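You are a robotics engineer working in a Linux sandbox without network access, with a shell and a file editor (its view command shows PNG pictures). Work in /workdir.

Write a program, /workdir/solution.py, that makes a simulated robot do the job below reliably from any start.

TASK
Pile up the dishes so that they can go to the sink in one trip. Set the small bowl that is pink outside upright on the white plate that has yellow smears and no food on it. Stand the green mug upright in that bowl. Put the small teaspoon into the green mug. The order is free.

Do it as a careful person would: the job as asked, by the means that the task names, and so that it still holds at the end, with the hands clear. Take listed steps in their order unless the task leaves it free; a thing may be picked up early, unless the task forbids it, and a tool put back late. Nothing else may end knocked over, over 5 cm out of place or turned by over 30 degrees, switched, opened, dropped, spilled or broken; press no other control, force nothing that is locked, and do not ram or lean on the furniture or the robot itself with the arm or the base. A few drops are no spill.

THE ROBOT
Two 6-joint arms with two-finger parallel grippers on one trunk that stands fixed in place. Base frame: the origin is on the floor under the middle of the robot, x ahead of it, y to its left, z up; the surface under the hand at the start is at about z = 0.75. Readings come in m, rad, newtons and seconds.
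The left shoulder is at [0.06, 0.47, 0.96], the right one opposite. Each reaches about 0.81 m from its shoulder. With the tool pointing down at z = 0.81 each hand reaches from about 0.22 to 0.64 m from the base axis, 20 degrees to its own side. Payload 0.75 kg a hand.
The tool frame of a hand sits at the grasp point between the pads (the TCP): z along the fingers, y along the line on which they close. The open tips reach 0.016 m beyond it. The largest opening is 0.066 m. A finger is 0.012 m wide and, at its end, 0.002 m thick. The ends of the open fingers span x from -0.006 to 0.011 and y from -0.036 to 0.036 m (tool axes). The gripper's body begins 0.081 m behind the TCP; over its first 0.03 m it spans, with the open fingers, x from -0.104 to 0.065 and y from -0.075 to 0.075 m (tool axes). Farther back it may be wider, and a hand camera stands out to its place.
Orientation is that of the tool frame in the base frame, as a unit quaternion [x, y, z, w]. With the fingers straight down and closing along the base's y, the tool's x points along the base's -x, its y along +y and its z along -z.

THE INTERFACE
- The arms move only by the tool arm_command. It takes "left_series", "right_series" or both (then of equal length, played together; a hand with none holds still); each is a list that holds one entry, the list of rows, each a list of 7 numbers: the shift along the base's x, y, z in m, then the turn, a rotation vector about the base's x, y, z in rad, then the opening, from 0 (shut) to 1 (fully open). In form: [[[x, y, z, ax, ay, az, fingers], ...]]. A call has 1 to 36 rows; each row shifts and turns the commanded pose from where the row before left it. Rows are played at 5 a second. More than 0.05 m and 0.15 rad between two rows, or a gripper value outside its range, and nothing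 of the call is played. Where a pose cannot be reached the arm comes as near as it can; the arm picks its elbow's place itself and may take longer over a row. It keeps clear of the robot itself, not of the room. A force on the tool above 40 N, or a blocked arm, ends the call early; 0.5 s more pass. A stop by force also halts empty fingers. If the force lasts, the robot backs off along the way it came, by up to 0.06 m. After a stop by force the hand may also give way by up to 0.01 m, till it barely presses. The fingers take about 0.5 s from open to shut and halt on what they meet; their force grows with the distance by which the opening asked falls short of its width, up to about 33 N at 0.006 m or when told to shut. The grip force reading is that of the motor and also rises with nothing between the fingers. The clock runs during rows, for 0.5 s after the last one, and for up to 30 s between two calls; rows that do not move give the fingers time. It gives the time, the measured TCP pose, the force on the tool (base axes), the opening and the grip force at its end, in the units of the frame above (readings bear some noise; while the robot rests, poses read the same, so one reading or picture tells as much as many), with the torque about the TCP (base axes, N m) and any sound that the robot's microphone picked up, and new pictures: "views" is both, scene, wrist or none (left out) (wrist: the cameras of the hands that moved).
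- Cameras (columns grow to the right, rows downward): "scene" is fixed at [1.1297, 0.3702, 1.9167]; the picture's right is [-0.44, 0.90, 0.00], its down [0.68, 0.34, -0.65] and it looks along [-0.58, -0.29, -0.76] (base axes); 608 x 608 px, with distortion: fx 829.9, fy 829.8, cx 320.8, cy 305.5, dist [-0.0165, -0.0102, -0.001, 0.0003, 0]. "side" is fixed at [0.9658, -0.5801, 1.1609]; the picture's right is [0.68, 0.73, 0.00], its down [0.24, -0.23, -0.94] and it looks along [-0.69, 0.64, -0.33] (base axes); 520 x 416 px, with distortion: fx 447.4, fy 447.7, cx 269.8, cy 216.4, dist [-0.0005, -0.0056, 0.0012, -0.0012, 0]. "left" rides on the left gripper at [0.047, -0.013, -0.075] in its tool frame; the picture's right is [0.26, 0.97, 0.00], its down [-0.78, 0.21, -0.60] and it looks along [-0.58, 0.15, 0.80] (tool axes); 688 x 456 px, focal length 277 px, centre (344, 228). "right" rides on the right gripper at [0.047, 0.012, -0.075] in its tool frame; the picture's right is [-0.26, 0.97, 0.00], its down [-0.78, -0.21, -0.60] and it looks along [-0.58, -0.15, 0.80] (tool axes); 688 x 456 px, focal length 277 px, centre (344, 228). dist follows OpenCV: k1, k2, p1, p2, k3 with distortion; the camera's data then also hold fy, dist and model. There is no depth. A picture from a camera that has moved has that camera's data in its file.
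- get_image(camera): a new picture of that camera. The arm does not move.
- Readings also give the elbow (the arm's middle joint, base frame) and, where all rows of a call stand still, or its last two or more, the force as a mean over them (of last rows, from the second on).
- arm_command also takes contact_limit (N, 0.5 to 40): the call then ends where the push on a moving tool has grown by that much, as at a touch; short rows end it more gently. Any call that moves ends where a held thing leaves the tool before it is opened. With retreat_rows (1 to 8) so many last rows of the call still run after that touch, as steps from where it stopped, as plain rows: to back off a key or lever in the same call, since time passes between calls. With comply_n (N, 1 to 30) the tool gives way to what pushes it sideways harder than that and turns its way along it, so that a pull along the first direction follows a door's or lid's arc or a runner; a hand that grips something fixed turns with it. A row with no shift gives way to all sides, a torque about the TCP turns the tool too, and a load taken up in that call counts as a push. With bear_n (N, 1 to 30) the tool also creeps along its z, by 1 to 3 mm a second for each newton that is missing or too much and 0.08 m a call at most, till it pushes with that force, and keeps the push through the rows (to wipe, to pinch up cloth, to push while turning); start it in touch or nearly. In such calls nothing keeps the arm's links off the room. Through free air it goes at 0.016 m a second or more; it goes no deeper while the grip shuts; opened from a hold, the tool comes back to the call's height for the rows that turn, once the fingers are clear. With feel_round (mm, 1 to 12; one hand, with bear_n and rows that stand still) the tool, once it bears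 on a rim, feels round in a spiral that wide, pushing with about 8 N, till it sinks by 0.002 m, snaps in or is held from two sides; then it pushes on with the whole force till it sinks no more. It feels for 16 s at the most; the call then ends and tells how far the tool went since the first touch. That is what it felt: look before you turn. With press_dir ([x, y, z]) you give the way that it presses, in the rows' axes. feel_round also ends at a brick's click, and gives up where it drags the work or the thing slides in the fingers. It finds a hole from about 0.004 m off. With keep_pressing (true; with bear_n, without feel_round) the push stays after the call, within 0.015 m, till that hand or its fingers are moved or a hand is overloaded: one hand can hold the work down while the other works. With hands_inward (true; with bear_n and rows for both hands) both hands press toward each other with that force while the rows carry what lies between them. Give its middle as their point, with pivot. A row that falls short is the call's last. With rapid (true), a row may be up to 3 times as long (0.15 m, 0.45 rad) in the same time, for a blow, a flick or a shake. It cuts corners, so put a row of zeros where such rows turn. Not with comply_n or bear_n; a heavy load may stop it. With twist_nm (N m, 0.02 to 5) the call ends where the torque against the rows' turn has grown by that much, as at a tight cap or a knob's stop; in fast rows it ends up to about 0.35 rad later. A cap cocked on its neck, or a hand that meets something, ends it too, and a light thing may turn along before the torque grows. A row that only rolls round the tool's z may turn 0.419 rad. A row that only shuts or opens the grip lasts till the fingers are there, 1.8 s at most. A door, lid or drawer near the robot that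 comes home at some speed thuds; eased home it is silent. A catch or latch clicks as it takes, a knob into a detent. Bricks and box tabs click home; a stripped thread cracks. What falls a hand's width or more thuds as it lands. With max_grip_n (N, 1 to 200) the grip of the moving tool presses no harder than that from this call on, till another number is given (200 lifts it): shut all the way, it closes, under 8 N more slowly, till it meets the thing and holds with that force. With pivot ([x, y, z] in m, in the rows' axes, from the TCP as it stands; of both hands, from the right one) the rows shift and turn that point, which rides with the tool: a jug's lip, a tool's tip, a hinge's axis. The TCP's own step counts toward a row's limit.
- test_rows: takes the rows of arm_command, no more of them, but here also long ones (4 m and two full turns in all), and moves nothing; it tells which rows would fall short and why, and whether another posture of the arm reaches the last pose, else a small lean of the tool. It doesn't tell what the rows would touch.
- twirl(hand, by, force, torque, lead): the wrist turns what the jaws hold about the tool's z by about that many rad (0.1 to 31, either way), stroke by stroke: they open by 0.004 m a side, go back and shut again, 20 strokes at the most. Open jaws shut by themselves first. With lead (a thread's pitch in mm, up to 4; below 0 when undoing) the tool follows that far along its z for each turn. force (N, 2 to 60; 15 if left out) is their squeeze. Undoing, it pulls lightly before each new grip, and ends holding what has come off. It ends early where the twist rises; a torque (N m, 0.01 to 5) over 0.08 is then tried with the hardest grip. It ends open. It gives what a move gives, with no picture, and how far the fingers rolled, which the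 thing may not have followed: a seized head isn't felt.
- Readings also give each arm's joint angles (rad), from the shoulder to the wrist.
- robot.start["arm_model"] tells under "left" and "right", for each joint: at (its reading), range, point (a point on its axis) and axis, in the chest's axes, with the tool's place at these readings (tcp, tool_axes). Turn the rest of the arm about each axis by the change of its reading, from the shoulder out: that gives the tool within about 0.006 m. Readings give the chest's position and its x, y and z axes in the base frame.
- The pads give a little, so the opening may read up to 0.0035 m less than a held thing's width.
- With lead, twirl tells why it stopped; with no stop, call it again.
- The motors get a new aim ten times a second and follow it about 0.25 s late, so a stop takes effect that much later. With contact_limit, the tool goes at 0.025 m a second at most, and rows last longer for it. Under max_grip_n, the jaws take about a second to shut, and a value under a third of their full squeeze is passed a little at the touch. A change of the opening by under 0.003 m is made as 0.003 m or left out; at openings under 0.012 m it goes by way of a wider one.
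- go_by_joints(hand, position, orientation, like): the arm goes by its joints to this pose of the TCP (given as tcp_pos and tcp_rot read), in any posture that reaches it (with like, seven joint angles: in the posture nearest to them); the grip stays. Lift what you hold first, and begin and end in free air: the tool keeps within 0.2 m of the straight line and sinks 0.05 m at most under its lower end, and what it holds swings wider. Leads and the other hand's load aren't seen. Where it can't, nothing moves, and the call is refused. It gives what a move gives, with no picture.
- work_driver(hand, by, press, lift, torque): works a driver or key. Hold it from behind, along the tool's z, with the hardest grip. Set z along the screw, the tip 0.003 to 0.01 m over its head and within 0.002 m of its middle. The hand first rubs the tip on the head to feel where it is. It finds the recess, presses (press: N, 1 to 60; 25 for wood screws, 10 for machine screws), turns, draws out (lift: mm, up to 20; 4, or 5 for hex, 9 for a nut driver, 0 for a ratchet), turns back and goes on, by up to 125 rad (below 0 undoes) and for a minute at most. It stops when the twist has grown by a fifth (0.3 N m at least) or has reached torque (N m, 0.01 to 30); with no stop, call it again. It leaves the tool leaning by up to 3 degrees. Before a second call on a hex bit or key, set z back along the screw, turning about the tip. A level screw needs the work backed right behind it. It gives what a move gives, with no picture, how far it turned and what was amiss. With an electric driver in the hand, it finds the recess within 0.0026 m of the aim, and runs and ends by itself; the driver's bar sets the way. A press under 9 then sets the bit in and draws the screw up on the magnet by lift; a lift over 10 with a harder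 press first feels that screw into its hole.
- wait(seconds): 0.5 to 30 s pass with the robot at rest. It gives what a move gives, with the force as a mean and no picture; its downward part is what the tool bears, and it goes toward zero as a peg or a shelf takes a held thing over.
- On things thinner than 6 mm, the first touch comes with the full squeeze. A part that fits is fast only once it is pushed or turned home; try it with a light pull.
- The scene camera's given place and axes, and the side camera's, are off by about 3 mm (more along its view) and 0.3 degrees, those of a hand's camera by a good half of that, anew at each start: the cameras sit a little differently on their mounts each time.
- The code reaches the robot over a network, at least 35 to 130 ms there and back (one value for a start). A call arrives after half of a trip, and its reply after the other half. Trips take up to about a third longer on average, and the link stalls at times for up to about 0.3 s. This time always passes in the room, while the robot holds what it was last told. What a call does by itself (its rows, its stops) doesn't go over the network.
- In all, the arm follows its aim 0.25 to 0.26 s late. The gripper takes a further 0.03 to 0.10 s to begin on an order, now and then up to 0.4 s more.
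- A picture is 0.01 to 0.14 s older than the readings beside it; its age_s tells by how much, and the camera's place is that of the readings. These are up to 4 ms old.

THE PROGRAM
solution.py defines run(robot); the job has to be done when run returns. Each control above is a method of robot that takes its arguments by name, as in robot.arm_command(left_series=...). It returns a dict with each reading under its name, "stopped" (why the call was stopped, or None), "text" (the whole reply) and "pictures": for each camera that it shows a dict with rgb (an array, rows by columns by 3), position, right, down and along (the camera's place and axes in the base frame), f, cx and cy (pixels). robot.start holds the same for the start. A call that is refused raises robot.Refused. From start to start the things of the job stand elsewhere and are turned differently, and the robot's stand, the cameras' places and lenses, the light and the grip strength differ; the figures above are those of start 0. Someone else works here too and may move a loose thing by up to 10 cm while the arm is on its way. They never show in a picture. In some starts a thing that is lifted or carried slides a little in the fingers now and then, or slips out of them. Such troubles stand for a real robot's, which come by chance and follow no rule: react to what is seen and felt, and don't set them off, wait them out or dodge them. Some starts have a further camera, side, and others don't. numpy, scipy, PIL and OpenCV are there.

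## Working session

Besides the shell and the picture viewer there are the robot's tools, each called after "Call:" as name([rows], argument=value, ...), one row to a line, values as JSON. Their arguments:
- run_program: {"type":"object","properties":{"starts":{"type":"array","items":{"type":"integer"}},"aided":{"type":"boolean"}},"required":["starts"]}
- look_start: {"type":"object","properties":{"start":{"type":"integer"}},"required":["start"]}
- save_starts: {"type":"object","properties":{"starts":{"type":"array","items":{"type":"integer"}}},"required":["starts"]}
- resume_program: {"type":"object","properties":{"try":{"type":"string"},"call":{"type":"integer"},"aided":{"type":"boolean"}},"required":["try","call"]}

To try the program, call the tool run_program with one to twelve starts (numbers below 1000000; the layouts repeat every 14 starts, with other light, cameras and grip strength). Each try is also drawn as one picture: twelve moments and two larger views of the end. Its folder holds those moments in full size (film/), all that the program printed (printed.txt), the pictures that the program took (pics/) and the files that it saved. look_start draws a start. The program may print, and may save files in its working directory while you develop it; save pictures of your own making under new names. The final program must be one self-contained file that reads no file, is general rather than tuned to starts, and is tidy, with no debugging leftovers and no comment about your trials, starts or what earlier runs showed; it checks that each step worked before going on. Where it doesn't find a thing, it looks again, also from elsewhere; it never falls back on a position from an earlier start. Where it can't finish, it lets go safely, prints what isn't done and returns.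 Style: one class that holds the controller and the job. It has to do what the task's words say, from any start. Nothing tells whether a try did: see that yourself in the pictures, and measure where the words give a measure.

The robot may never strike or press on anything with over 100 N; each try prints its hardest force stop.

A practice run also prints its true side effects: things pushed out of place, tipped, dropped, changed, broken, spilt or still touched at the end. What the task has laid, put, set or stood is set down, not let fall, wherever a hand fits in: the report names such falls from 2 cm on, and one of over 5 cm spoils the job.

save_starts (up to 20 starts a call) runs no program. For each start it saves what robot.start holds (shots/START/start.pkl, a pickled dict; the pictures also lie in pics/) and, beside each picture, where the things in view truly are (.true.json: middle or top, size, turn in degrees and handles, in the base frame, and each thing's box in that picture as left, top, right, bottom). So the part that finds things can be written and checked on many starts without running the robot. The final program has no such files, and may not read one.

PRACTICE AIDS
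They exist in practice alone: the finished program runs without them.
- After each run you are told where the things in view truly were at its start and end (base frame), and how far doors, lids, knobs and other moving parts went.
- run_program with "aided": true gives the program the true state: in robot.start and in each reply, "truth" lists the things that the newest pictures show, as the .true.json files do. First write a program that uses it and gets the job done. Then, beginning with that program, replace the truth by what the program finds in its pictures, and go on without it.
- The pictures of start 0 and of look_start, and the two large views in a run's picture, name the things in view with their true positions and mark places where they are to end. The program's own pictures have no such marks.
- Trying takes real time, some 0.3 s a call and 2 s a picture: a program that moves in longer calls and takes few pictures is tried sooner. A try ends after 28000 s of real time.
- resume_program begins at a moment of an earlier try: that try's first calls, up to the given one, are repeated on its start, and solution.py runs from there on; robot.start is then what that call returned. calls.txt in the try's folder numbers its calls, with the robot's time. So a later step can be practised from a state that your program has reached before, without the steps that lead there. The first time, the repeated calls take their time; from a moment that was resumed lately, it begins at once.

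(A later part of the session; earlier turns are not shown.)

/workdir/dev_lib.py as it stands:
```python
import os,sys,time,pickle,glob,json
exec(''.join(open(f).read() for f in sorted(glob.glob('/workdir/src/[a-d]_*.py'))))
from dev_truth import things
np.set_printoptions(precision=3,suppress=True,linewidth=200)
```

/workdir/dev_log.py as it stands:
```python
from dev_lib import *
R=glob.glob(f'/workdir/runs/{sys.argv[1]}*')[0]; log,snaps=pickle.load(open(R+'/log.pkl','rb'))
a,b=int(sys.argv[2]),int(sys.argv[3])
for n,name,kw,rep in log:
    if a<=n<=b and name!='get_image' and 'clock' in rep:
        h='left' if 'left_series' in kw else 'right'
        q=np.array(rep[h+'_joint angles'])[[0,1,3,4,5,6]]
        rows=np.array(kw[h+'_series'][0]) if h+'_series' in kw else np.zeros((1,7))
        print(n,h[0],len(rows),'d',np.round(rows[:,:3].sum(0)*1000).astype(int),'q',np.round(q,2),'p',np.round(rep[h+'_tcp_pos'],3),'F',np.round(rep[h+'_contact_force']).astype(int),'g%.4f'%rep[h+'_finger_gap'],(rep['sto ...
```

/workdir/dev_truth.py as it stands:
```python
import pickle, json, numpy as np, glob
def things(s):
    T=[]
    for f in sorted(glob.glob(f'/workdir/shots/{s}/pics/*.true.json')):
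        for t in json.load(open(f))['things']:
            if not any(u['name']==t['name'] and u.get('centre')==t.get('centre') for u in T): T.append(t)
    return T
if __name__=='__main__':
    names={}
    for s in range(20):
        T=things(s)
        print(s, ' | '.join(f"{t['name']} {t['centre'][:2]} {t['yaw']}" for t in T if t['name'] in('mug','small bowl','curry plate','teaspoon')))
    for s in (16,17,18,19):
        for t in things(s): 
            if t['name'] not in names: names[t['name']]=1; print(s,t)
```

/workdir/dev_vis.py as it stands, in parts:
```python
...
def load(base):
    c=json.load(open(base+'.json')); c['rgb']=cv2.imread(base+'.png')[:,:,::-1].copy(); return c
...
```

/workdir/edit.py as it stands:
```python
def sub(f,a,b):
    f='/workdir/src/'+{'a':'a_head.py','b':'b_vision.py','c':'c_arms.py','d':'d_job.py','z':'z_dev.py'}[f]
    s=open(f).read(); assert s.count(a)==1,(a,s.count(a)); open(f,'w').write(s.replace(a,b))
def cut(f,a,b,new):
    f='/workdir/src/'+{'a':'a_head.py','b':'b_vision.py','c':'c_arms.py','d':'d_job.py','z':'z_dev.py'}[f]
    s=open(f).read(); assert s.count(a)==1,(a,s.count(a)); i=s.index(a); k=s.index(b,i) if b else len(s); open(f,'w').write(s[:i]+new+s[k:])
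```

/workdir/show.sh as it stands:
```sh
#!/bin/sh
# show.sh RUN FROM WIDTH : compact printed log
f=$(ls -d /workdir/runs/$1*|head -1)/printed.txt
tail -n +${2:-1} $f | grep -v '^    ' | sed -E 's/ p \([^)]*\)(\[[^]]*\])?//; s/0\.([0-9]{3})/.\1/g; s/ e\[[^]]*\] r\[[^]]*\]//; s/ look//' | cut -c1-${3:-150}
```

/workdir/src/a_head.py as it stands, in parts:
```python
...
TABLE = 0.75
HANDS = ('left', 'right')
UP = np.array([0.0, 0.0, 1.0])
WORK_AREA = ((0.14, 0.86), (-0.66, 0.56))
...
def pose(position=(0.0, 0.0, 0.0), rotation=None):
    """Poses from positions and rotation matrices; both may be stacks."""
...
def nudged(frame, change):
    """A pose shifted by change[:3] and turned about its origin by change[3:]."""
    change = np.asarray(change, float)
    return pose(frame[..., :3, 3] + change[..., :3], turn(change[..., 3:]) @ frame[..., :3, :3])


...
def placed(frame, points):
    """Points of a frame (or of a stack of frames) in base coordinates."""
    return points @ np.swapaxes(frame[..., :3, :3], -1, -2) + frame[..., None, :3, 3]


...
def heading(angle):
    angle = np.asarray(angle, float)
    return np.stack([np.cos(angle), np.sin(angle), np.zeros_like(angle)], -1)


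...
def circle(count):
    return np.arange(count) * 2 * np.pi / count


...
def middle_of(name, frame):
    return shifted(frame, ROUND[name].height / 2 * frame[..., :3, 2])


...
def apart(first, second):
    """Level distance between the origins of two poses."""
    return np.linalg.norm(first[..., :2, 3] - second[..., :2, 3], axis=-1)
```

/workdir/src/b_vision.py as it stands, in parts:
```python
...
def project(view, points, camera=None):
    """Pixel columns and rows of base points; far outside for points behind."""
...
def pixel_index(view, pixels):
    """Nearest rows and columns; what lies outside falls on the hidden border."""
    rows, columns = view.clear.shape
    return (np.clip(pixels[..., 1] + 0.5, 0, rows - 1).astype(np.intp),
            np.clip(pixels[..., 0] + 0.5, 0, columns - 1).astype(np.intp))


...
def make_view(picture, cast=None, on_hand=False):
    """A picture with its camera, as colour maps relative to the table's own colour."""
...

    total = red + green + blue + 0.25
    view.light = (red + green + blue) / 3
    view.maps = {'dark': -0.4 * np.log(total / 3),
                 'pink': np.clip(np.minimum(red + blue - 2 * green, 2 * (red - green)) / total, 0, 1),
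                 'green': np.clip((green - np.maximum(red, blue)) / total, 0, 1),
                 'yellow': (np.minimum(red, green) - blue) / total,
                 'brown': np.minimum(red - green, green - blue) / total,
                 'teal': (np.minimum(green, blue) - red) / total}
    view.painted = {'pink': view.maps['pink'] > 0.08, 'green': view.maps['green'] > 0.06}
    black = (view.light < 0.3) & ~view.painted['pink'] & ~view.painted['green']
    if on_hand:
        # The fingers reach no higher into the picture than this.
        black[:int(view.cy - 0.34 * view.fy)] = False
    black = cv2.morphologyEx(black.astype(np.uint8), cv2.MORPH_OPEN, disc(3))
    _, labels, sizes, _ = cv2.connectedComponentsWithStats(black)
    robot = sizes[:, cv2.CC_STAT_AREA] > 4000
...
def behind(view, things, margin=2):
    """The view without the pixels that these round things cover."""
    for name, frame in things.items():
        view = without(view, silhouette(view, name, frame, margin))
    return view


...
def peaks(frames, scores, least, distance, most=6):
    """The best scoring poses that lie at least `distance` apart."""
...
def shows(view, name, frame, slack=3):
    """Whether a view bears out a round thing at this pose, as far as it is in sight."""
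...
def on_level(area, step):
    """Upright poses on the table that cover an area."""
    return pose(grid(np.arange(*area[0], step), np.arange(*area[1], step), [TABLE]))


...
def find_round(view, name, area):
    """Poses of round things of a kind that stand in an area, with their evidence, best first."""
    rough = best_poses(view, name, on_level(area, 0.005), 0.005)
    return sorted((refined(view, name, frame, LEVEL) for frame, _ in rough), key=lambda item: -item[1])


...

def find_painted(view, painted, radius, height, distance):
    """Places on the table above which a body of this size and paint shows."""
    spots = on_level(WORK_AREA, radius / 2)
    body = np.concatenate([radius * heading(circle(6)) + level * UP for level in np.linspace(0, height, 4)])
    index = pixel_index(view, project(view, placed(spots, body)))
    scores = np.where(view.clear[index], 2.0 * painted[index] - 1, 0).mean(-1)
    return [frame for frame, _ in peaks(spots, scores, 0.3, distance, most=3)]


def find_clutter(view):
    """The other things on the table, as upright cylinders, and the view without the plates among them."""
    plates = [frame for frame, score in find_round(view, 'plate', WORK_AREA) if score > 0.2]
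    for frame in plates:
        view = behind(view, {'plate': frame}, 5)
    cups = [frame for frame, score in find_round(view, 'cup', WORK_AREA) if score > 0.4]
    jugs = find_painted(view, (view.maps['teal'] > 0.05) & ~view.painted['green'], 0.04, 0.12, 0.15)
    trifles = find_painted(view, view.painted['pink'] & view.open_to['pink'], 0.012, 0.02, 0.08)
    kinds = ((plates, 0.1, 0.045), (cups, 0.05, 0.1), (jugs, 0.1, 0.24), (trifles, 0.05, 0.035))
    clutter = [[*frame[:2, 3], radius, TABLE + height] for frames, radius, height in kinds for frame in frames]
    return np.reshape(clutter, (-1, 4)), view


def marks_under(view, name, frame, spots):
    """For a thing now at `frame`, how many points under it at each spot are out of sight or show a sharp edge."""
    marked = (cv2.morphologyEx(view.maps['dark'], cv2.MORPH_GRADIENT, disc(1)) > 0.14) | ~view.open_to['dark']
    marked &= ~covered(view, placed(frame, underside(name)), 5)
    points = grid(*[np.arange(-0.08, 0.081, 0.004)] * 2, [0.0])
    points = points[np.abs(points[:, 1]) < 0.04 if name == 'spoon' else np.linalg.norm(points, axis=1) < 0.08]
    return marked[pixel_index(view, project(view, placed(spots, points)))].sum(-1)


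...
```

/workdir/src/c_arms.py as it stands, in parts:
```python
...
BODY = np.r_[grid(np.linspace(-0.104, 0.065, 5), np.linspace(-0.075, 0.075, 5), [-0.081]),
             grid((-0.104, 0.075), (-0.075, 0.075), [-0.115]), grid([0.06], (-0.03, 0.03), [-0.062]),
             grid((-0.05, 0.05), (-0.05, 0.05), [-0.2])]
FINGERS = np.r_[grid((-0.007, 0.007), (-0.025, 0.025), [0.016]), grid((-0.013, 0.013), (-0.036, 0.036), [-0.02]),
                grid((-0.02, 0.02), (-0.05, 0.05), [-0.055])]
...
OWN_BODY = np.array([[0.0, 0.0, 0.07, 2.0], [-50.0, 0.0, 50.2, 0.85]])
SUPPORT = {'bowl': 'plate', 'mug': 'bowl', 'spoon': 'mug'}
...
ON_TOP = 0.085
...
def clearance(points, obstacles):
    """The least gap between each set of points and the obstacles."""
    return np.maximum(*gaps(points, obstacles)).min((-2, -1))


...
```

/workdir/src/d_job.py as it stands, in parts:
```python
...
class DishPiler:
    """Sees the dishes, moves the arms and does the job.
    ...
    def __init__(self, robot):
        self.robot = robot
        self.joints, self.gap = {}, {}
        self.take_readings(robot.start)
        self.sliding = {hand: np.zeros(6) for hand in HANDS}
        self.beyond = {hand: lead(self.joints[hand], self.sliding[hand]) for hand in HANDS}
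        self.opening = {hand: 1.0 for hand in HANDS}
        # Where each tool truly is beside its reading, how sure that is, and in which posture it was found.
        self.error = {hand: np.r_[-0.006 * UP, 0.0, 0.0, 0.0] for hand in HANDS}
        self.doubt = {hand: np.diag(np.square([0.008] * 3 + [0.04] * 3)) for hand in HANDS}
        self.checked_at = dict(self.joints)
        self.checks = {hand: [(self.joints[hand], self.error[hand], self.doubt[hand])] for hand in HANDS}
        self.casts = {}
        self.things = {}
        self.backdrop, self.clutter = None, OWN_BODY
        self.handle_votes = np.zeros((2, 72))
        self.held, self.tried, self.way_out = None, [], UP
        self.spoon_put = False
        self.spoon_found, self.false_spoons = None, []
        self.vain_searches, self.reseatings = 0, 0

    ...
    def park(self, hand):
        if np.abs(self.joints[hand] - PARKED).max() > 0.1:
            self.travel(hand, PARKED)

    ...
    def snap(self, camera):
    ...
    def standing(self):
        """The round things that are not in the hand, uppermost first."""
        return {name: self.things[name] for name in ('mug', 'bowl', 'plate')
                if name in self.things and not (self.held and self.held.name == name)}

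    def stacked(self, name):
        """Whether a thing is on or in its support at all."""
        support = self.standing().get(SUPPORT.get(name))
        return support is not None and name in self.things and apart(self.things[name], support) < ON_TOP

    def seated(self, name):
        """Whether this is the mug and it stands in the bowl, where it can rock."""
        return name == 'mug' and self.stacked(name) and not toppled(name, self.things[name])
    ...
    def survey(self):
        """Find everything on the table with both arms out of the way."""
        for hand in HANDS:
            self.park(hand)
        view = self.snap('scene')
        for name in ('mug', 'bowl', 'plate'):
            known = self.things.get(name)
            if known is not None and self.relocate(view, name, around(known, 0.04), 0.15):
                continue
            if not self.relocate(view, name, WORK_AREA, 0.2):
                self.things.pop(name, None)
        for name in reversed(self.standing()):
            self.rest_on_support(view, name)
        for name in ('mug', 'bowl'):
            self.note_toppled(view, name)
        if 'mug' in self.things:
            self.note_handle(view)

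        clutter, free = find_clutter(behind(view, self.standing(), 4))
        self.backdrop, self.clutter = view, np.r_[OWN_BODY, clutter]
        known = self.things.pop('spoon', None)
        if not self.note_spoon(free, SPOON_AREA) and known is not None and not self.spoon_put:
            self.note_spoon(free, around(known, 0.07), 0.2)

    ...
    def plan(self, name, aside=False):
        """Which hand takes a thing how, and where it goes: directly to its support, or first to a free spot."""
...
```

View /workdir/viz/a.png

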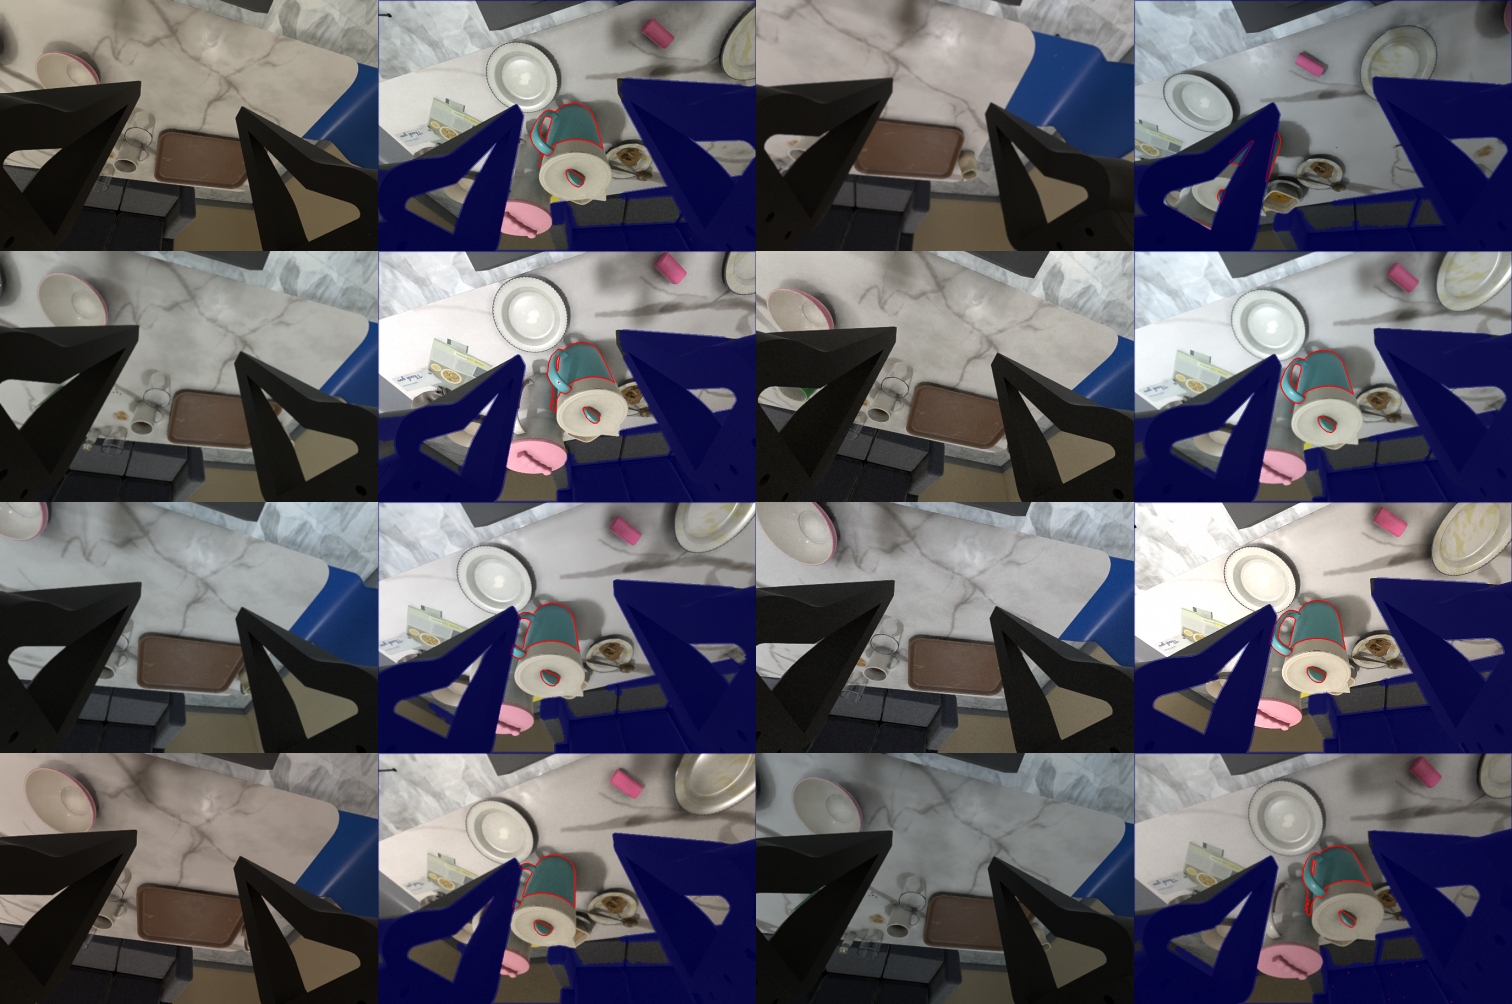

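```bash
cd /workdir && cat > /tmp/e1.py <<'E'
from edit import *
sub('b',"'teal': (np.minimum(green, blue) - red) / total}","'teal': (np.minimum(green, blue) - red - np.abs(green - blue)) / total}")
E
PYTHONPATH=/workdir python /tmp/e1.py; cat > dev_j4.py <<'E'
from dev_lib import *
J={4:-.502,6:-.452,7:-.552,9:-.602,10:-.752,11:-.502,17:-.552,216:-.452}
for s,y in J.items():
    pics,last,T,start=pickle.load(open(f'runs/062_start{s}/park.pkl','rb'))
    out=f'{s}'
    for c in('left','right','scene'):
        v=make_view(pics[c],None,c!='scene')
        m=v.maps['teal']>0.03
        out+=f' | {c} {m.sum()}'
        for r,h in((0.04,0.12),(0.05,0.1),(0.04,0.08)) if c=='right' else ((0.04,0.12),):
            out+=' '+str([np.round((f[:2,3]-(0.478,y))*100).astype(int).tolist() for f in find_painted(v,m,r,h,0.15)])
    print(out)
E
python dev_j4.py; grep -n "def peaks" -A14 src/b_vision.py; grep -n "def on_level" -A8 src/b_vision.py
```

```text
4 | left 0 [] | right 8188 [[-2, -2]] [[-1, -1]] [[-2, -2]] | scene 24 []
6 | left 0 [] | right 8118 [[-4, -5]] [[-4, -6]] [[-4, -5]] | scene 0 []
7 | left 0 [] | right 7339 [[-4, -3]] [[-1, -1]] [[-4, -3]] | scene 2438 []
9 | left 0 [] | right 7019 [[-2, 4]] [[-1, 4]] [[-2, 4]] | scene 18 []
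10 | left 0 [] | right 1850 [] [] [] | scene 2477 []
11 | left 6 [] | right 8141 [[-4, -2]] [[-1, -1]] [[-4, -2]] | scene 7495 [[-2, 0], [0, -16]]
17 | left 8 [] | right 7969 [[-4, 1]] [[-4, 2]] [[-4, 1]] | scene 3044 []
216 | left 0 [] | right 8223 [[-4, -5]] [[-4, -6]] [[-4, -5]] | scene 1681 []
236:def peaks(frames, scores, least, distance, most=6):
237-    """The best scoring poses that lie at least `distance` apart."""
238-    found, scores = [], scores.copy()
239-    while len(found) < most and scores.max() >= least:
240-        best = scores.argmax()
241-        found.append((frames[best], scores[best]))
242-        scores[apart(frames, frames[best]) < distance] = -np.inf
243-    return found
244-
245-
246-def best_poses(view, name, frames, step):
247-    """Those of the poses, about `step` apart, that a view bears out best."""
248-    distance = np.linalg.norm(view.camera[:3, 3] - frames[:, :3, 3].mean(0) - ROUND[name].rim * UP)
249-    slack = int(np.clip(np.round(0.75 * step * view.fx / distance), 2, 7))
250-    scores = [evidence(view, name, part, slack) for part in np.array_split(frames, len(frames) // 4000 + 1)]
500:def on_level(area, step):
501-    """Upright poses on the table that cover an area."""
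502-    return pose(grid(np.arange(*area[0], step), np.arange(*area[1], step), [TABLE]))
503-
504-
505-def around(frame, reach):
506-    return [(middle - reach, middle + reach) for middle in frame[:2, 3]]
507-
508-
```

```bash
cd /workdir && cat > dev_j4.py <<'E'
from dev_lib import *
J={4:-.502,6:-.452,7:-.552,9:-.602,10:-.752,11:-.502,17:-.552,216:-.452}
def find2(view, painted, radius, height, distance):
    spots = on_level(WORK_AREA, min(radius / 2,0.015))
    wall = np.concatenate([radius * heading(circle(12)) + level * UP for level in np.linspace(0, height, 4)])
    points = placed(spots, wall)
    index = pixel_index(view, project(view, points))
    facing = ((view.camera[:3, 3] - points) * wall)[..., :2].sum(-1) > -0.002*radius*30
    scores = np.where(view.clear[index] & facing, 2.0 * painted[index] - 1, 0).sum(-1)/facing.sum(-1).clip(1)
    return [(frame,s) for frame, s in peaks(spots, scores, 0.3, distance, most=3)]
for s,y in J.items():
    pics,last,T,start=pickle.load(open(f'runs/062_start{s}/park.pkl','rb'))
    out=f'{s}'
    for c in('left','right','scene'):
        v=make_view(pics[c],None,c!='scene')
        m=v.maps['teal']>0.03
        out+=f' | {c}'
        for r,h in((0.06,0.15),(0.07,0.15),(0.075,0.17)) if c=='right' else ((0.07,0.15),):
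            out+=' '+str([np.round((f[:2,3]-(0.478,y))*100).astype(int).tolist()+[round(float(q),2)] for f,q in find2(v,m,r,h,0.2)])
    print(out)
E
python dev_j4.py
```

```text
4 | left [] | right [[1, -1, 0.83]] [[2, -2, 0.75]] [[4, -2, 0.5]] | scene []
6 | left [] | right [[-2, -3, 0.83]] [[-1, -3, 0.92]] [[1, -4, 0.58]] | scene []
7 | left [] | right [[-1, -3, 0.83]] [[1, -3, 0.83]] [[2, -3, 0.58]] | scene []
9 | left [] | right [[-1, 3, 0.92]] [[1, 2, 0.75]] [[1, 2, 0.42]] | scene []
10 | left [] | right [] [] [] | scene []
11 | left [] | right [[-1, -2, 0.92]] [[1, -2, 0.83]] [[2, -2, 0.5]] | scene [[-1, -2, 1.0]]
17 | left [] | right [[-1, 0, 0.83]] [[1, 0, 0.83]] [[2, 0, 0.5]] | scene []
216 | left [] | right [[-2, -3, 0.75]] [[-1, -4, 0.75]] [[-1, -4, 0.58]] | scene []
```

```bash
cd /workdir && cat > /tmp/e2.py <<'E'
from edit import *
cut('b','def find_painted(','def marks_under(','''def find_painted(view, painted, radius, height, distance):
    """Places on the table above which the near side of a body of this size and paint shows."""
    spots = on_level(WORK_AREA, min(radius / 2, 0.015))
    wall = np.concatenate([radius * heading(circle(12)) + level * UP for level in np.linspace(0, height, 4)])
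    near_side = (view.camera[:2, 3] - spots[:, :2, 3]) @ wall[:, :2].T >= 0
    index = pixel_index(view, project(view, placed(spots, wall)))
    scores = np.average(np.where(view.clear[index], 2.0 * painted[index] - 1, 0), -1, near_side)
    return [frame for frame, _ in peaks(spots, scores, 0.3, distance, most=3)]


def as_obstacles(frames, radius, height):
    return np.reshape([[*frame[:2, 3], radius, TABLE + height] for frame in frames], (-1, 4))


def find_jugs(view):
    return as_obstacles(find_painted(view, view.maps['teal'] > 0.03, 0.06, 0.15, 0.2), 0.115, 0.24)


def find_clutter(view):
    """The other things on the table, as obstacles, and the view without the plates among them."""
    plates = [frame for frame, score in find_round(view, 'plate', WORK_AREA) if score > 0.2]
    for frame in plates:
        view = behind(view, {'plate': frame}, 5)
    cups = [frame for frame, score in find_round(view, 'cup', WORK_AREA) if score > 0.4]
    trifles = find_painted(view, view.painted['pink'] & view.open_to['pink'], 0.012, 0.02, 0.08)
    return np.r_[as_obstacles(plates, 0.1, 0.045), as_obstacles(cups, 0.05, 0.1), as_obstacles(trifles, 0.05, 0.035),
                 find_jugs(view)], view


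''')
sub('d',"self.backdrop, self.clutter = None, OWN_BODY\n","self.backdrop, self.clutter, self.jugs = None, OWN_BODY, None\n")
sub('d',"""        view = self.snap('scene')
        for name in ('mug', 'bowl', 'plate'):
            known""","""        if self.jugs is None:
            # The scene picture may end short of the tall things that stand right before the arms.
            self.jugs = np.concatenate([find_jugs(self.snap(hand)) for hand in HANDS])
        view = self.snap('scene')
        for name in ('mug', 'bowl', 'plate'):
            known""")
sub('d',"np.r_[OWN_BODY, clutter]","np.r_[OWN_BODY, self.jugs, clutter]")
sub('d','''        """Whether a thing is on or in its support at all."""
        support = self.standing().get(SUPPORT.get(name))
        return support is not None and name in self.things and apart(self.things[name], support) < ON_TOP
''','''        """Whether a thing is on or in its support at all."""
        support = self.standing().get(SUPPORT.get(name))
        if support is None or name not in self.things:
            return False
        return apart(self.things[name], middle_of(SUPPORT[name], support)) < ON_TOP
''')
E
PYTHONPATH=/workdir python /tmp/e2.py; cat dev_plan5.py; cat > dev_j5.py <<'E'
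from dev_lib import *
from multiprocessing import Pool
def one(s):
    start=pickle.load(open(f'shots/{s}/start.pkl','rb'))
    view=make_view(start['pictures']['scene'],None,False)
    T={}
    for f in glob.glob(f'shots/{s}/**/*.true.json',recursive=True):
        d=json.load(open(f)); d=d['things'] if isinstance(d,dict) else d
        for t in d: T.setdefault(t['name'],np.array(t['centre']))
    h=T['toothpick holder']; jug=h[:2]+(0.203,-0.241)
    fr={n:find_round(view,n,WORK_AREA) for n in('mug','bowl')}
    view=behind(view,{n:f[0][0] for n,f in fr.items() if f},4)
    tr=find_painted(view, view.painted['pink'] & view.open_to['pink'], 0.012, 0.02, 0.08)
    return '%d %s %s'%(s,[np.round((f[:2,3]-h[:2])*100).astype(int).tolist() for f in tr],[np.round((f[:2]-jug)*100).astype(int).tolist() for f in find_jugs(view)])
with Pool(2) as p: print(' | '.join(p.map(one,range(60))))
E
python dev_j5.py
```

```text
from dev_lib import *
from multiprocessing import Pool
class R: pass
def one(s):
    rng=np.random.default_rng(s)
    r=R(); r.start=pickle.load(open(f'shots/{s}/start.pkl','rb'))
    r.get_image=lambda camera: r.start
    j=DishPiler(r); j.park=lambda h:None; j.survey(); out='%2d'%s
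    T0=dict(j.things)
    for k,mv in enumerate((None,'bowl','plate','plate')):
        j.things=dict(T0)
        if mv:
            for _ in range(500):
                f=shifted(T0[mv],heading(rng.uniform(2,4.3))*rng.uniform(0.03,0.1))
                if f[0,3]>0.18+ROUND[mv].radius and clearance(f[None,:3,3]-UP,j.obstacles(mv)[np.r_[0,2:len(j.obstacles(mv))]])>ROUND[mv].radius: j.things[mv]=f; break
        out+=' |'+(' %s(%.2f %.2f)'%(mv[0],*j.things[mv][:2,3]) if mv else '')
        for n in ('bowl','mug','spoon'):
            for _ in range(3):
                try: p=j.plan(n)
                except RuntimeError: out+=' NONE'; break
                out+=' %.1f%s'%(p.cost,'R'*(p.way!='direct')); j.things[n]=p.goal
                if p.way=='direct': break
    return out
if __name__=='__main__':
    with Pool(2) as p: print('\n'.join(p.map(one,map(int,sys.argv[1:]))))
0 [[-3, -3], [37, 60]] [[-1, -1]] | 1 [[-3, -2]] [[-1, 0]] | 2 [[-2, -2]] [[-1, 0]] | 3 [[-2, -1], [37, 69]] [[0, 0]] | 4 [[-4, -3]] [] | 5 [[-3, -4], [38, 58]] [[-1, -2]] | 6 [[-3, -2], [41, 69]] [] | 7 [[-3, -2]] [] | 8 [[-3, -3], [37, 59]] [[-3, -1]] | 9 [[-2, -3], [35, 66]] [] | 10 [[-4, -3]] [] | 11 [[-1, -3]] [[-1, -2]] | 12 [[-4, -1]] [[-1, 0]] | 13 [[-3, -3]] [] | 14 [[-3, -3]] [[-1, -1]] | 15 [[-3, -1]] [[-1, 0]] | 16 [[-2, -2]] [[-1, -1]] | 17 [[-4, -2], [35, 69]] [[-4, 0]] | 18 [[-4, -3], [2, 2]] [] | 19 [[-4, -4]] [] | 20 [[-4, -2]] [] | 21 [[-2, -2]] [[0, 0]] | 22 [[-3, -3], [33, 62]] [[-1, -1]] | 23 [[-3, -3]] [] | 24 [[-4, -2]] [] | 25 [[-2, -3]] [] | 26 [[-4, -1]] [] | 27 [[-3, -1], [40, 69]] [] | 28 [[-4, -4], [2, 2]] [[-3, -4]] | 29 [[-3, -3]] [] | 30 [[-3, -1]] [] | 31 [[-4, -2], [35, 68]] [] | 32 [[-3, -3]] [[-3, -2]] | 33 [[-2, -4], [38, 58]] [[-1, -3]] | 34 [[-3, -2]] [[-3, -1]] |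 35 [[-3, -1]] [] | 36 [[-4, -4], [35, 59]] [[-1, -1]] | 37 [[-4, -3]] [[-3, -1]] | 38 [[-3, -1]] [] | 39 [[-2, -4]] [[-1, -2]] | 40 [[-1, -1]] [[-1, 0]] | 41 [[-4, -1], [36, 69]] [[-1, 0]] | 42 [[-4, -3]] [[-3, -2]] | 43 [[-4, -3]] [] | 44 [[-3, -2]] [[-2, 0]] | 45 [[-4, -4], [36, 58]] [[-3, -3]] | 46 [[-3, -3]] [] | 47 [[-3, -2], [38, 68]] [] | 48 [[-3, -3], [37, 63]] [] | 49 [[-4, -1]] [] | 50 [[-4, -1]] [[-3, 1]] | 51 [[-3, -2], [38, 58]] [[-3, 0]] | 52 [[-5, -3], [34, 60]] [] | 53 [[-2, -3]] [[-1, -1]] | 54 [[-4, -4]] [[-3, -2]] | 55 [[-3, -2], [36, 62]] [] | 56 [[-3, -3]] [] | 57 [[-2, -3]] [[-3, -3]] | 58 [[-3, -3], [35, 66]] [[-2, -1]] | 59 [[-2, -2], [37, 58]] [[-3, -3]]
```

```bash
cd /workdir && cat > /tmp/e3.py <<'E'
from edit import *
sub('b',"    return [frame for frame, _ in peaks(spots, scores, 0.3, distance, most=3)]\n","""    return [spots[(apart(spots, frame) < distance) & (scores > score - 0.1)].mean(0)
            for frame, score in peaks(spots, scores, 0.3, distance, most=3)]
""")
E
PYTHONPATH=/workdir python /tmp/e3.py; python dev_j5.py | cut -c1-1300; cat > dev_j4.py <<'E'
from dev_lib import *
J={4:-.502,6:-.452,7:-.552,9:-.602,10:-.752,11:-.502,17:-.552,216:-.452}
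for s,y in J.items():
    pics,last,T,start=pickle.load(open(f'runs/062_start{s}/park.pkl','rb'))
    print(s,[[np.round((f[:2]-(0.478,y))*100).astype(int).tolist() for f in find_jugs(make_view(pics[c],None,c!='scene'))] for c in('left','right','scene')])
E
python dev_j4.py
cat > dev_plan6.py <<'E'
from dev_lib import *
from multiprocessing import Pool
class R: pass
def one(s):
    rng=np.random.default_rng(s)
    r=R(); r.start=pickle.load(open(f'shots/{s}/start.pkl','rb'))
    r.get_image=lambda camera: r.start
    T={}
    for f in glob.glob(f'shots/{s}/**/*.true.json',recursive=True):
        d=json.load(open(f)); d=d['things'] if isinstance(d,dict) else d
        for t in d: T.setdefault(t['name'],np.array(t['centre']))
    jug=T['toothpick holder'][:2]+(0.2,-0.241)
    out='%2d'%s
    for jugs in (np.zeros((0,4)),np.array([[jug[0],jug[1]+0.02,0.115,TABLE+0.24]])):
        j=DishPiler(r); j.park=lambda h:None; j.jugs=jugs; j.survey(); out+=' |'
        for n in ('bowl','mug','spoon'):
            for _ in range(3):
                try: p=j.plan(n)
                except RuntimeError: out+=' NONE'; break
                out+=' %.1f%s%s'%(p.cost,p.hand[0],'R'*(p.way!='direct')); j.things[n]=p.goal
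                if p.way=='direct': break
    return out
if __name__=='__main__':
    with Pool(2) as p: print('\n'.join(p.map(one,map(int,sys.argv[1:]))))
E
python dev_plan6.py $(seq 0 20)
```

```text
0 [[-1, -1], [36, 60]] [[-2, -1]] | 1 [[-1, 0]] [[-2, -1]] | 2 [[-1, 0]] [[-1, 0]] | 3 [[0, 1], [38, 70]] [[0, 0]] | 4 [[-3, -1]] [] | 5 [[-1, -2], [39, 58]] [[-2, -2]] | 6 [[-1, 0], [40, 69]] [] | 7 [[-1, 0]] [] | 8 [[-1, 0], [36, 59]] [[-2, -1]] | 9 [[0, -1], [35, 66]] [] | 10 [[-2, -1]] [] | 11 [[0, -1]] [[-1, -2]] | 12 [[-2, 1]] [[0, 0]] | 13 [[-2, -1]] [] | 14 [[-1, -1]] [[-2, -1]] | 15 [[-1, 1]] [[0, 0]] | 16 [[-1, 0]] [[1, 0]] | 17 [[-3, 0], [35, 69]] [[-3, 0]] | 18 [[-1, -1], [-1, 0]] [] | 19 [[-2, -1]] [] | 20 [[-2, 0]] [] | 21 [[0, 0]] [[-1, -1]] | 22 [[-1, -1], [33, 61]] [[-1, -1]] | 23 [[-1, -1]] [] | 24 [[-2, -1]] [] | 25 [[0, -1]] [] | 26 [[-2, 1]] [] | 27 [[-1, 0], [40, 69]] [] | 28 [[-1, -2], [-1, -1]] [[-2, -2]] | 29 [[-1, -1]] [] | 30 [[-1, 1]] [] | 31 [[-2, 0], [35, 68]] [] | 32 [[-2, -2]] [[-3, -3]] | 33 [[-1, -2], [39, 58]] [[-2, -3]] | 34 [[-1, -1]] [[-2, -1]] | 35 [[-1, 0]] [] | 36 [[-2, -2], [37, 59]] [[-1, -1]] | 37 [[-2, -2]] [[-3, -2]] | 38 [[-1, 0]] [] | 39 [[0, -2]] [[-1, -2]] | 40 [[0, 0]] [[-1, 0]] | 41 [[-2, 0], [36, 69]] [[-2, 0]] | 42 [[-1, -1]] [[-2, -2]] | 43 [[-2, 0]] [] | 44 [[-2, 0]] [[-1, 0]] | 45 [[-1, -2], [36, 58]] [[-2, -4]] | 46 [[-1, 0]] [] | 47 [[-1, -1], [38, 68]] [] | 48 [[-1, -1], [37, 63]] [] | 49 [[-2, 1]] [] | 50 [[-2, 1]] [[-1
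4 [[], [[1, -2]], []]
6 [[], [[-2, -3]], []]
7 [[], [[0, -3]], []]
9 [[], [[-1, 3]], []]
10 [[], [], []]
11 [[], [[-1, -2]], [[-1, -2]]]
17 [[], [[-1, 0]], [[-3, 0]]]
216 [[], [[-2, -4]], []]
 0 | 0.6l 1.7l 8.1rR 1.3r | 0.6l 1.7l 9.1rR 2.5r
 1 | 0.1r 3.2r 0.9r | 0.1r 3.2r 0.9r
 2 | 0.1r 1.9r 6.6rR 1.2r | 0.1r 1.9r 6.6rR 1.2r
 3 | 0.3l 3.6l 7.6rR 2.7l | 0.3l 3.6l 7.6rR 2.7l
 4 | 0.0l 1.6l 5.7rR 1.2r | 0.0l 1.6l 5.7rR 1.2r
 5 | 1.9l 1.9l 2.2r | 1.9l 1.9l 2.2r
 6 | 0.0l 2.7l 6.6rR 2.4r | 0.0l 2.7l 6.7rR 2.4r
 7 | 0.1l 1.7l 2.8r | 0.1l 1.7l 2.8r
 8 | 0.4r 5.9r 5.9rR 1.3r | 0.4r 5.9r 5.9rR 1.3r
 9 | 1.6r 2.7r 1.5r | 1.6r 2.7r 1.5r
10 | 0.0r 1.1r 1.5r | 0.0r 1.1r 1.5r
11 | 0.0l 4.2l 1.2r | 0.0l 4.2l 1.2r
12 | 0.4l 1.7r 2.9r | 0.4l 1.7r 2.9r
13 | 0.1l 1.7l 4.5rR 1.6r | 0.1l 1.7l 4.5rR 1.6r
14 | 0.7l 1.7l 7.1rR 1.2r | 0.7l 1.7l 8.2rR 2.6r
15 | 0.1r 2.9r 1.0r | 0.1r 2.9r 1.0r
16 | 0.1r 1.8r 6.6rR 2.2r | 0.1r 1.8r 6.6rR 2.2r
17 | 0.3l 3.0l 5.6rR 2.7r | 0.3l 3.0l 5.6rR 2.7r
18 | 0.8l 1.6l 7.2rR 2.7r | 0.8l 1.6l 7.4rR 3.0r
19 | 2.2l 1.8l 2.0r | 2.2l 1.8l 2.0r
20 | 0.0l 2.8l 5.5rR 1.3l | 0.0l 2.8l 5.5rR 1.3l
```

```bash
cd /workdir && cat > dev_j6.py <<'E'
from dev_lib import *
from scipy.spatial.transform import Rotation as Ro
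res=[]
for f in sorted(sum([glob.glob(f'runs/{t}_*/log.pkl') for t in sys.argv[1:]],[])):
    log,snaps=pickle.load(open(f,'rb'))
    s=int(f.split('start')[1].split('/')[0])%14
    T={}
    for g in glob.glob(f'shots/{s}/**/*.true.json',recursive=True):
        d=json.load(open(g)); d=d['things'] if isinstance(d,dict) else d
        for t in d: T.setdefault(t['name'],np.array(t['centre']))
    h=T['toothpick holder'][:2]
    obs={'jug':[*(h+(0.2,-0.241)),0.085,0.985],'tumbler':[*(h+(0.251,0.656)),0.04,0.845],'mug2':[*(h+(0.386,0.625)),0.045,0.845],'holder':[*h,0.03,0.78]}
    best={k:(9,0) for k in obs}; prev=log[0][3]
    for n,name,kw,rep in log[1:]:
        for hand in HANDS:
            if hand+'_series' in kw and 'clock' in rep:
                rows=np.array(kw[hand+'_series'][0]); p=pose(prev[hand+'_tcp_pos'],Ro.from_quat(prev[hand+'_tcp_rot']).as_matrix())
                ps=[]
                for r in rows: p=nudged(p,r[:6]); ps.append(p)
                ps=np.array(ps); ps[:,:3,3]+=np.linspace(0,1,len(ps))[:,None]*(np.array(rep[hand+'_tcp_pos'])-ps[-1,:3,3])
                pts=placed(ps,np.r_[BODY,FINGERS])
                for k,o in obs.items():
                    c=clearance(pts,np.array([o])).min()
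                    if c<best[k][0]: best[k]=(c,n)
        if 'clock' in rep: prev=rep
    close={k:(int(1000*c),n) for k,(c,n) in best.items() if c<0.03}
    if close: print(f[5:-8],s,close)
    res.append(1)
print(len(res))
E
python dev_j6.py 044 045 046 047 048 049 05? 060 061
```

```text
045_start210 0 {'jug': (10, 108)}
046_start227 3 {'jug': (22, 101)}
046_start228 4 {'jug': (5, 106)}
047_start118 6 {'jug': (-18, 150), 'holder': (27, 215)}
047_start228 4 {'jug': (24, 113)}
047_start95 11 {'holder': (15, 105)}
047_start96 12 {'tumbler': (5, 17)}
049_start241 3 {'jug': (3, 114)}
054_start131 5 {'tumbler': (19, 5)}
057_start135 9 {'tumbler': (8, 11)}
061_start216 6 {'jug': (-26, 151)}
58
```

```bash
cd /workdir && cat > dev_j7.py <<'E'
from dev_lib import *
for t in ('047_start96','054_start131','057_start135'):
    log,snaps=pickle.load(open(f'runs/{t}/log.pkl','rb'))
    s=[s for s in snaps if s[0]=='survey'][0]
    print(t,np.round(s[4]['clutter'][2:],2).tolist())
E
python dev_j7.py; ./show.sh 047_start96 1 170 | head -10; ./show.sh 057_start135 1 170 | head -8;  python dev_log.py 047_start96 10 20 | cut -c1-150; python dev_log.py 057_start135 1 12 | cut -c1-150
cat > dev_j8.py <<'E'
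from dev_lib import *
from multiprocessing import Pool
class R: pass
def one(s):
    r=R(); r.start=pickle.load(open(f'shots/{s}/start.pkl','rb'))
    r.get_image=lambda camera: r.start
    T={}
    for f in glob.glob(f'shots/{s}/**/*.true.json',recursive=True):
        d=json.load(open(f)); d=d['things'] if isinstance(d,dict) else d
        for t in d: T.setdefault(t['name'],np.array(t['centre']))
    h=T['toothpick holder'][:2]
    j=DishPiler(r); j.park=lambda h:None; j.jugs=np.zeros((0,4)); j.survey(); out='%2d'%s
    for p in (h+(0.251,0.656),h+(0.386,0.625)):
        d=np.linalg.norm(j.clutter[:,:2]-p,axis=1); d[j.clutter[:,3]<0.84]=9
        px=project(j.backdrop,np.r_[p,0.84][None])[0]
        out+=' ok' if d.min()<0.025 else ' MISS(%d,%d)'%tuple(px)
    return out
with Pool(2) as p: print(' | '.join(p.map(one,range(60))))
E
python dev_j8.py
```

```text
047_start96 [[0.3, -0.65, 0.1, 0.8], [0.68, -0.41, 0.1, 0.8], [0.46, -0.54, 0.1, 0.99], [0.26, -0.34, 0.05, 0.78]]
054_start131 [[0.67, -0.41, 0.1, 0.8], [0.53, 0.34, 0.05, 0.85], [0.67, 0.31, 0.05, 0.85], [0.48, -0.54, 0.1, 0.99], [0.26, -0.32, 0.05, 0.78]]
057_start135 [[0.54, 0.3, 0.05, 0.85], [0.44, -0.62, 0.1, 0.99], [0.27, -0.38, 0.05, 0.78]]
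3 7s SURVEY m (.523 -.045 .750 t0)[7 0 0 T0] b (.438 .153 .750 t0)[6 -1 -0 T0] s (.661 -.120 .750 t0)[8 1 0 T0]
UNDONE ['bowl', 'mug', 'spoon']
PLAN bowl left 0.01 direct elbow 1.91 tilt 20 20 
6 13s l S:bmp W: g.0500 b (.438 .153 .750 t0)[6 -1 -0 T0]
9 16s l S:bmp W:b g.0500 b (.506 .155 .750 t0)[7 -0 -0 T0]
PLAN bowl left 0.07 direct elbow 1.74 tilt 22 22 
12 19s l S:bmp W:b g.0500 b (.506 .155 .750 t0)[7 -0 -0 T0]
15 21s l S:bmp W:b g.0500 b (.505 .155 .750 t0)[6 -0 -0 T0]
19 25s l S:bmp W:b g.0500 b (.505 .155 .750 t0)[6 0 -0 T0]
24 30s l S:bmp W: g.0105 b* (.510 .146 .771 t1)[7 2 -6 T2]
1 94s SURVEY m (.514 .006 .801 t103)[18 18 1 T89] b (.319 -.166 .755 t0)[11 6 0 T0] s (.573 -.199 .750 t0)[13 16 0 T0]
UNDONE ['mug', 'spoon']
5 106s r S:bmp W: g.0659 
PLAN mug left 10.85 relay elbow 1.19 tilt 79 45 
10 122s l S:bmp W: g.0416 m (.441 -.071 .785 t87)[7 7 -0 T89]
13 125s l S:bmp W: g.0416 m (.440 -.072 .783 t87)[7 6 -1 T89]
17 129s l S:bmp W: g.0416 m (.439 -.073 .783 t87)[5 6 -2 T89]
22 135s l S:bmp W: g.0067 m* (.444 -.073 .796 t79)[4 4 0 T81]
10 l 7 d [ 28 -14  33] q [0.48 0.34 1.78 0.36 0.83 0.99] p [0.443 0.215 0.879] F [-12   7   0] g0.0500 
13 l 5 d [  0  -8 -33] q [0.5  0.4  1.79 0.37 0.74 0.98] p [0.445 0.207 0.85 ] F [0 1 6] g0.0500 
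16 l 3 d [ 5 -4 -8] q [0.5  0.44 1.78 0.38 0.72 0.96] p [0.447 0.206 0.839] F [-12   6   4] g0.0500 
17 l 7 d [ 10 -11 -37] q [0.51 0.55 1.73 0.4  0.66 0.94] p [0.457 0.194 0.801] F [-12   7   4] g0.0500 
20 l 5 d [0 0 0] q [0.51 0.55 1.73 0.4  0.65 0.93] p [0.458 0.193 0.801] F [-1  2  4] g0.0105 
2 r 19 d [213 150 -32] q [ 0.48  0.03  1.55 -0.27  1.3  -1.13] p [ 0.457 -0.322  1.069] F [-13  -7  -7] g0.0659 
3 r 19 d [  31  297 -107] q [ 0.93  0.6   1.17 -0.54  0.87 -2.22] p [ 0.49  -0.026  0.959] F [-13 -19  -2] g0.0659 
6 r 19 d [ -33 -303  109] q [ 0.48  0.05  1.54 -0.28  1.29 -1.14] p [ 0.462 -0.32   1.062] F [16  9  5] g0.0659 
7 r 19 d [-210 -145   24] q [ 0.   -0.54  1.94 -0.    1.75  0.01] p [ 0.252 -0.469  1.098] F [12  1  8] g0.0659 
8 l 26 d [ 275 -423 -237] q [ 0.46  0.92  1.34  1.74  1.07 -0.61] p [0.519 0.05  0.862] F [-16   9   8] g0.0416 
11 l 5 d [ -4 -23 -30] q [ 0.49  1.04  1.26  1.8   1.08 -0.6 ] p [0.515 0.03  0.83 ] F [-17   9   9] g0.0416 
 0 ok ok |  1 ok MISS(303,632) |  2 ok ok |  3 ok ok |  4 MISS(613,334) MISS(671,416) |  5 ok MISS(177,609) |  6 ok ok |  7 ok MISS(608,327) |  8 ok MISS(297,603) |  9 ok ok | 10 ok MISS(605,458) | 11 MISS(339,621) MISS(193,640) | 12 ok MISS(617,313) | 13 ok ok | 14 ok MISS(428,625) | 15 ok ok | 16 ok MISS(622,334) | 17 ok ok | 18 MISS(648,524) MISS(608,655) | 19 ok MISS(470,640) | 20 ok MISS(615,306) | 21 ok MISS(607,348) | 22 ok ok | 23 ok MISS(608,490) | 24 MISS(657,345) MISS(718,421) | 25 MISS(695,477) MISS(675,597) | 26 ok MISS(630,280) | 27 ok ok | 28 MISS(437,605) MISS(305,660) | 29 MISS(618,488) MISS(586,592) | 30 ok MISS(613,314) | 31 ok ok | 32 MISS(291,639) MISS(110,668) | 33 ok ok | 34 MISS(-15,426) MISS(-33,357) | 35 ok MISS(617,268) | 36 ok ok | 37 ok MISS(354,625) | 38 ok MISS(623,345) | 39 ok MISS(242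,604) | 40 MISS(296,610) MISS(143,619) | 41 ok ok | 42 MISS(410,609) MISS(273,656) | 43 ok MISS(634,356) | 44 ok MISS(622,338) | 45 ok MISS(336,598) | 46 MISS(643,548) MISS(599,682) | 47 ok MISS(610,318) | 48 ok ok | 49 ok MISS(618,273) | 50 ok ok | 51 ok ok | 52 ok ok | 53 MISS(312,640) MISS(164,648) | 54 MISS(480,630) MISS(376,710) | 55 MISS(607,474) MISS(579,586) | 56 MISS(622,418) MISS(619,522) | 57 ok MISS(535,601) | 58 ok ok | 59 ok MISS(288,595)
```

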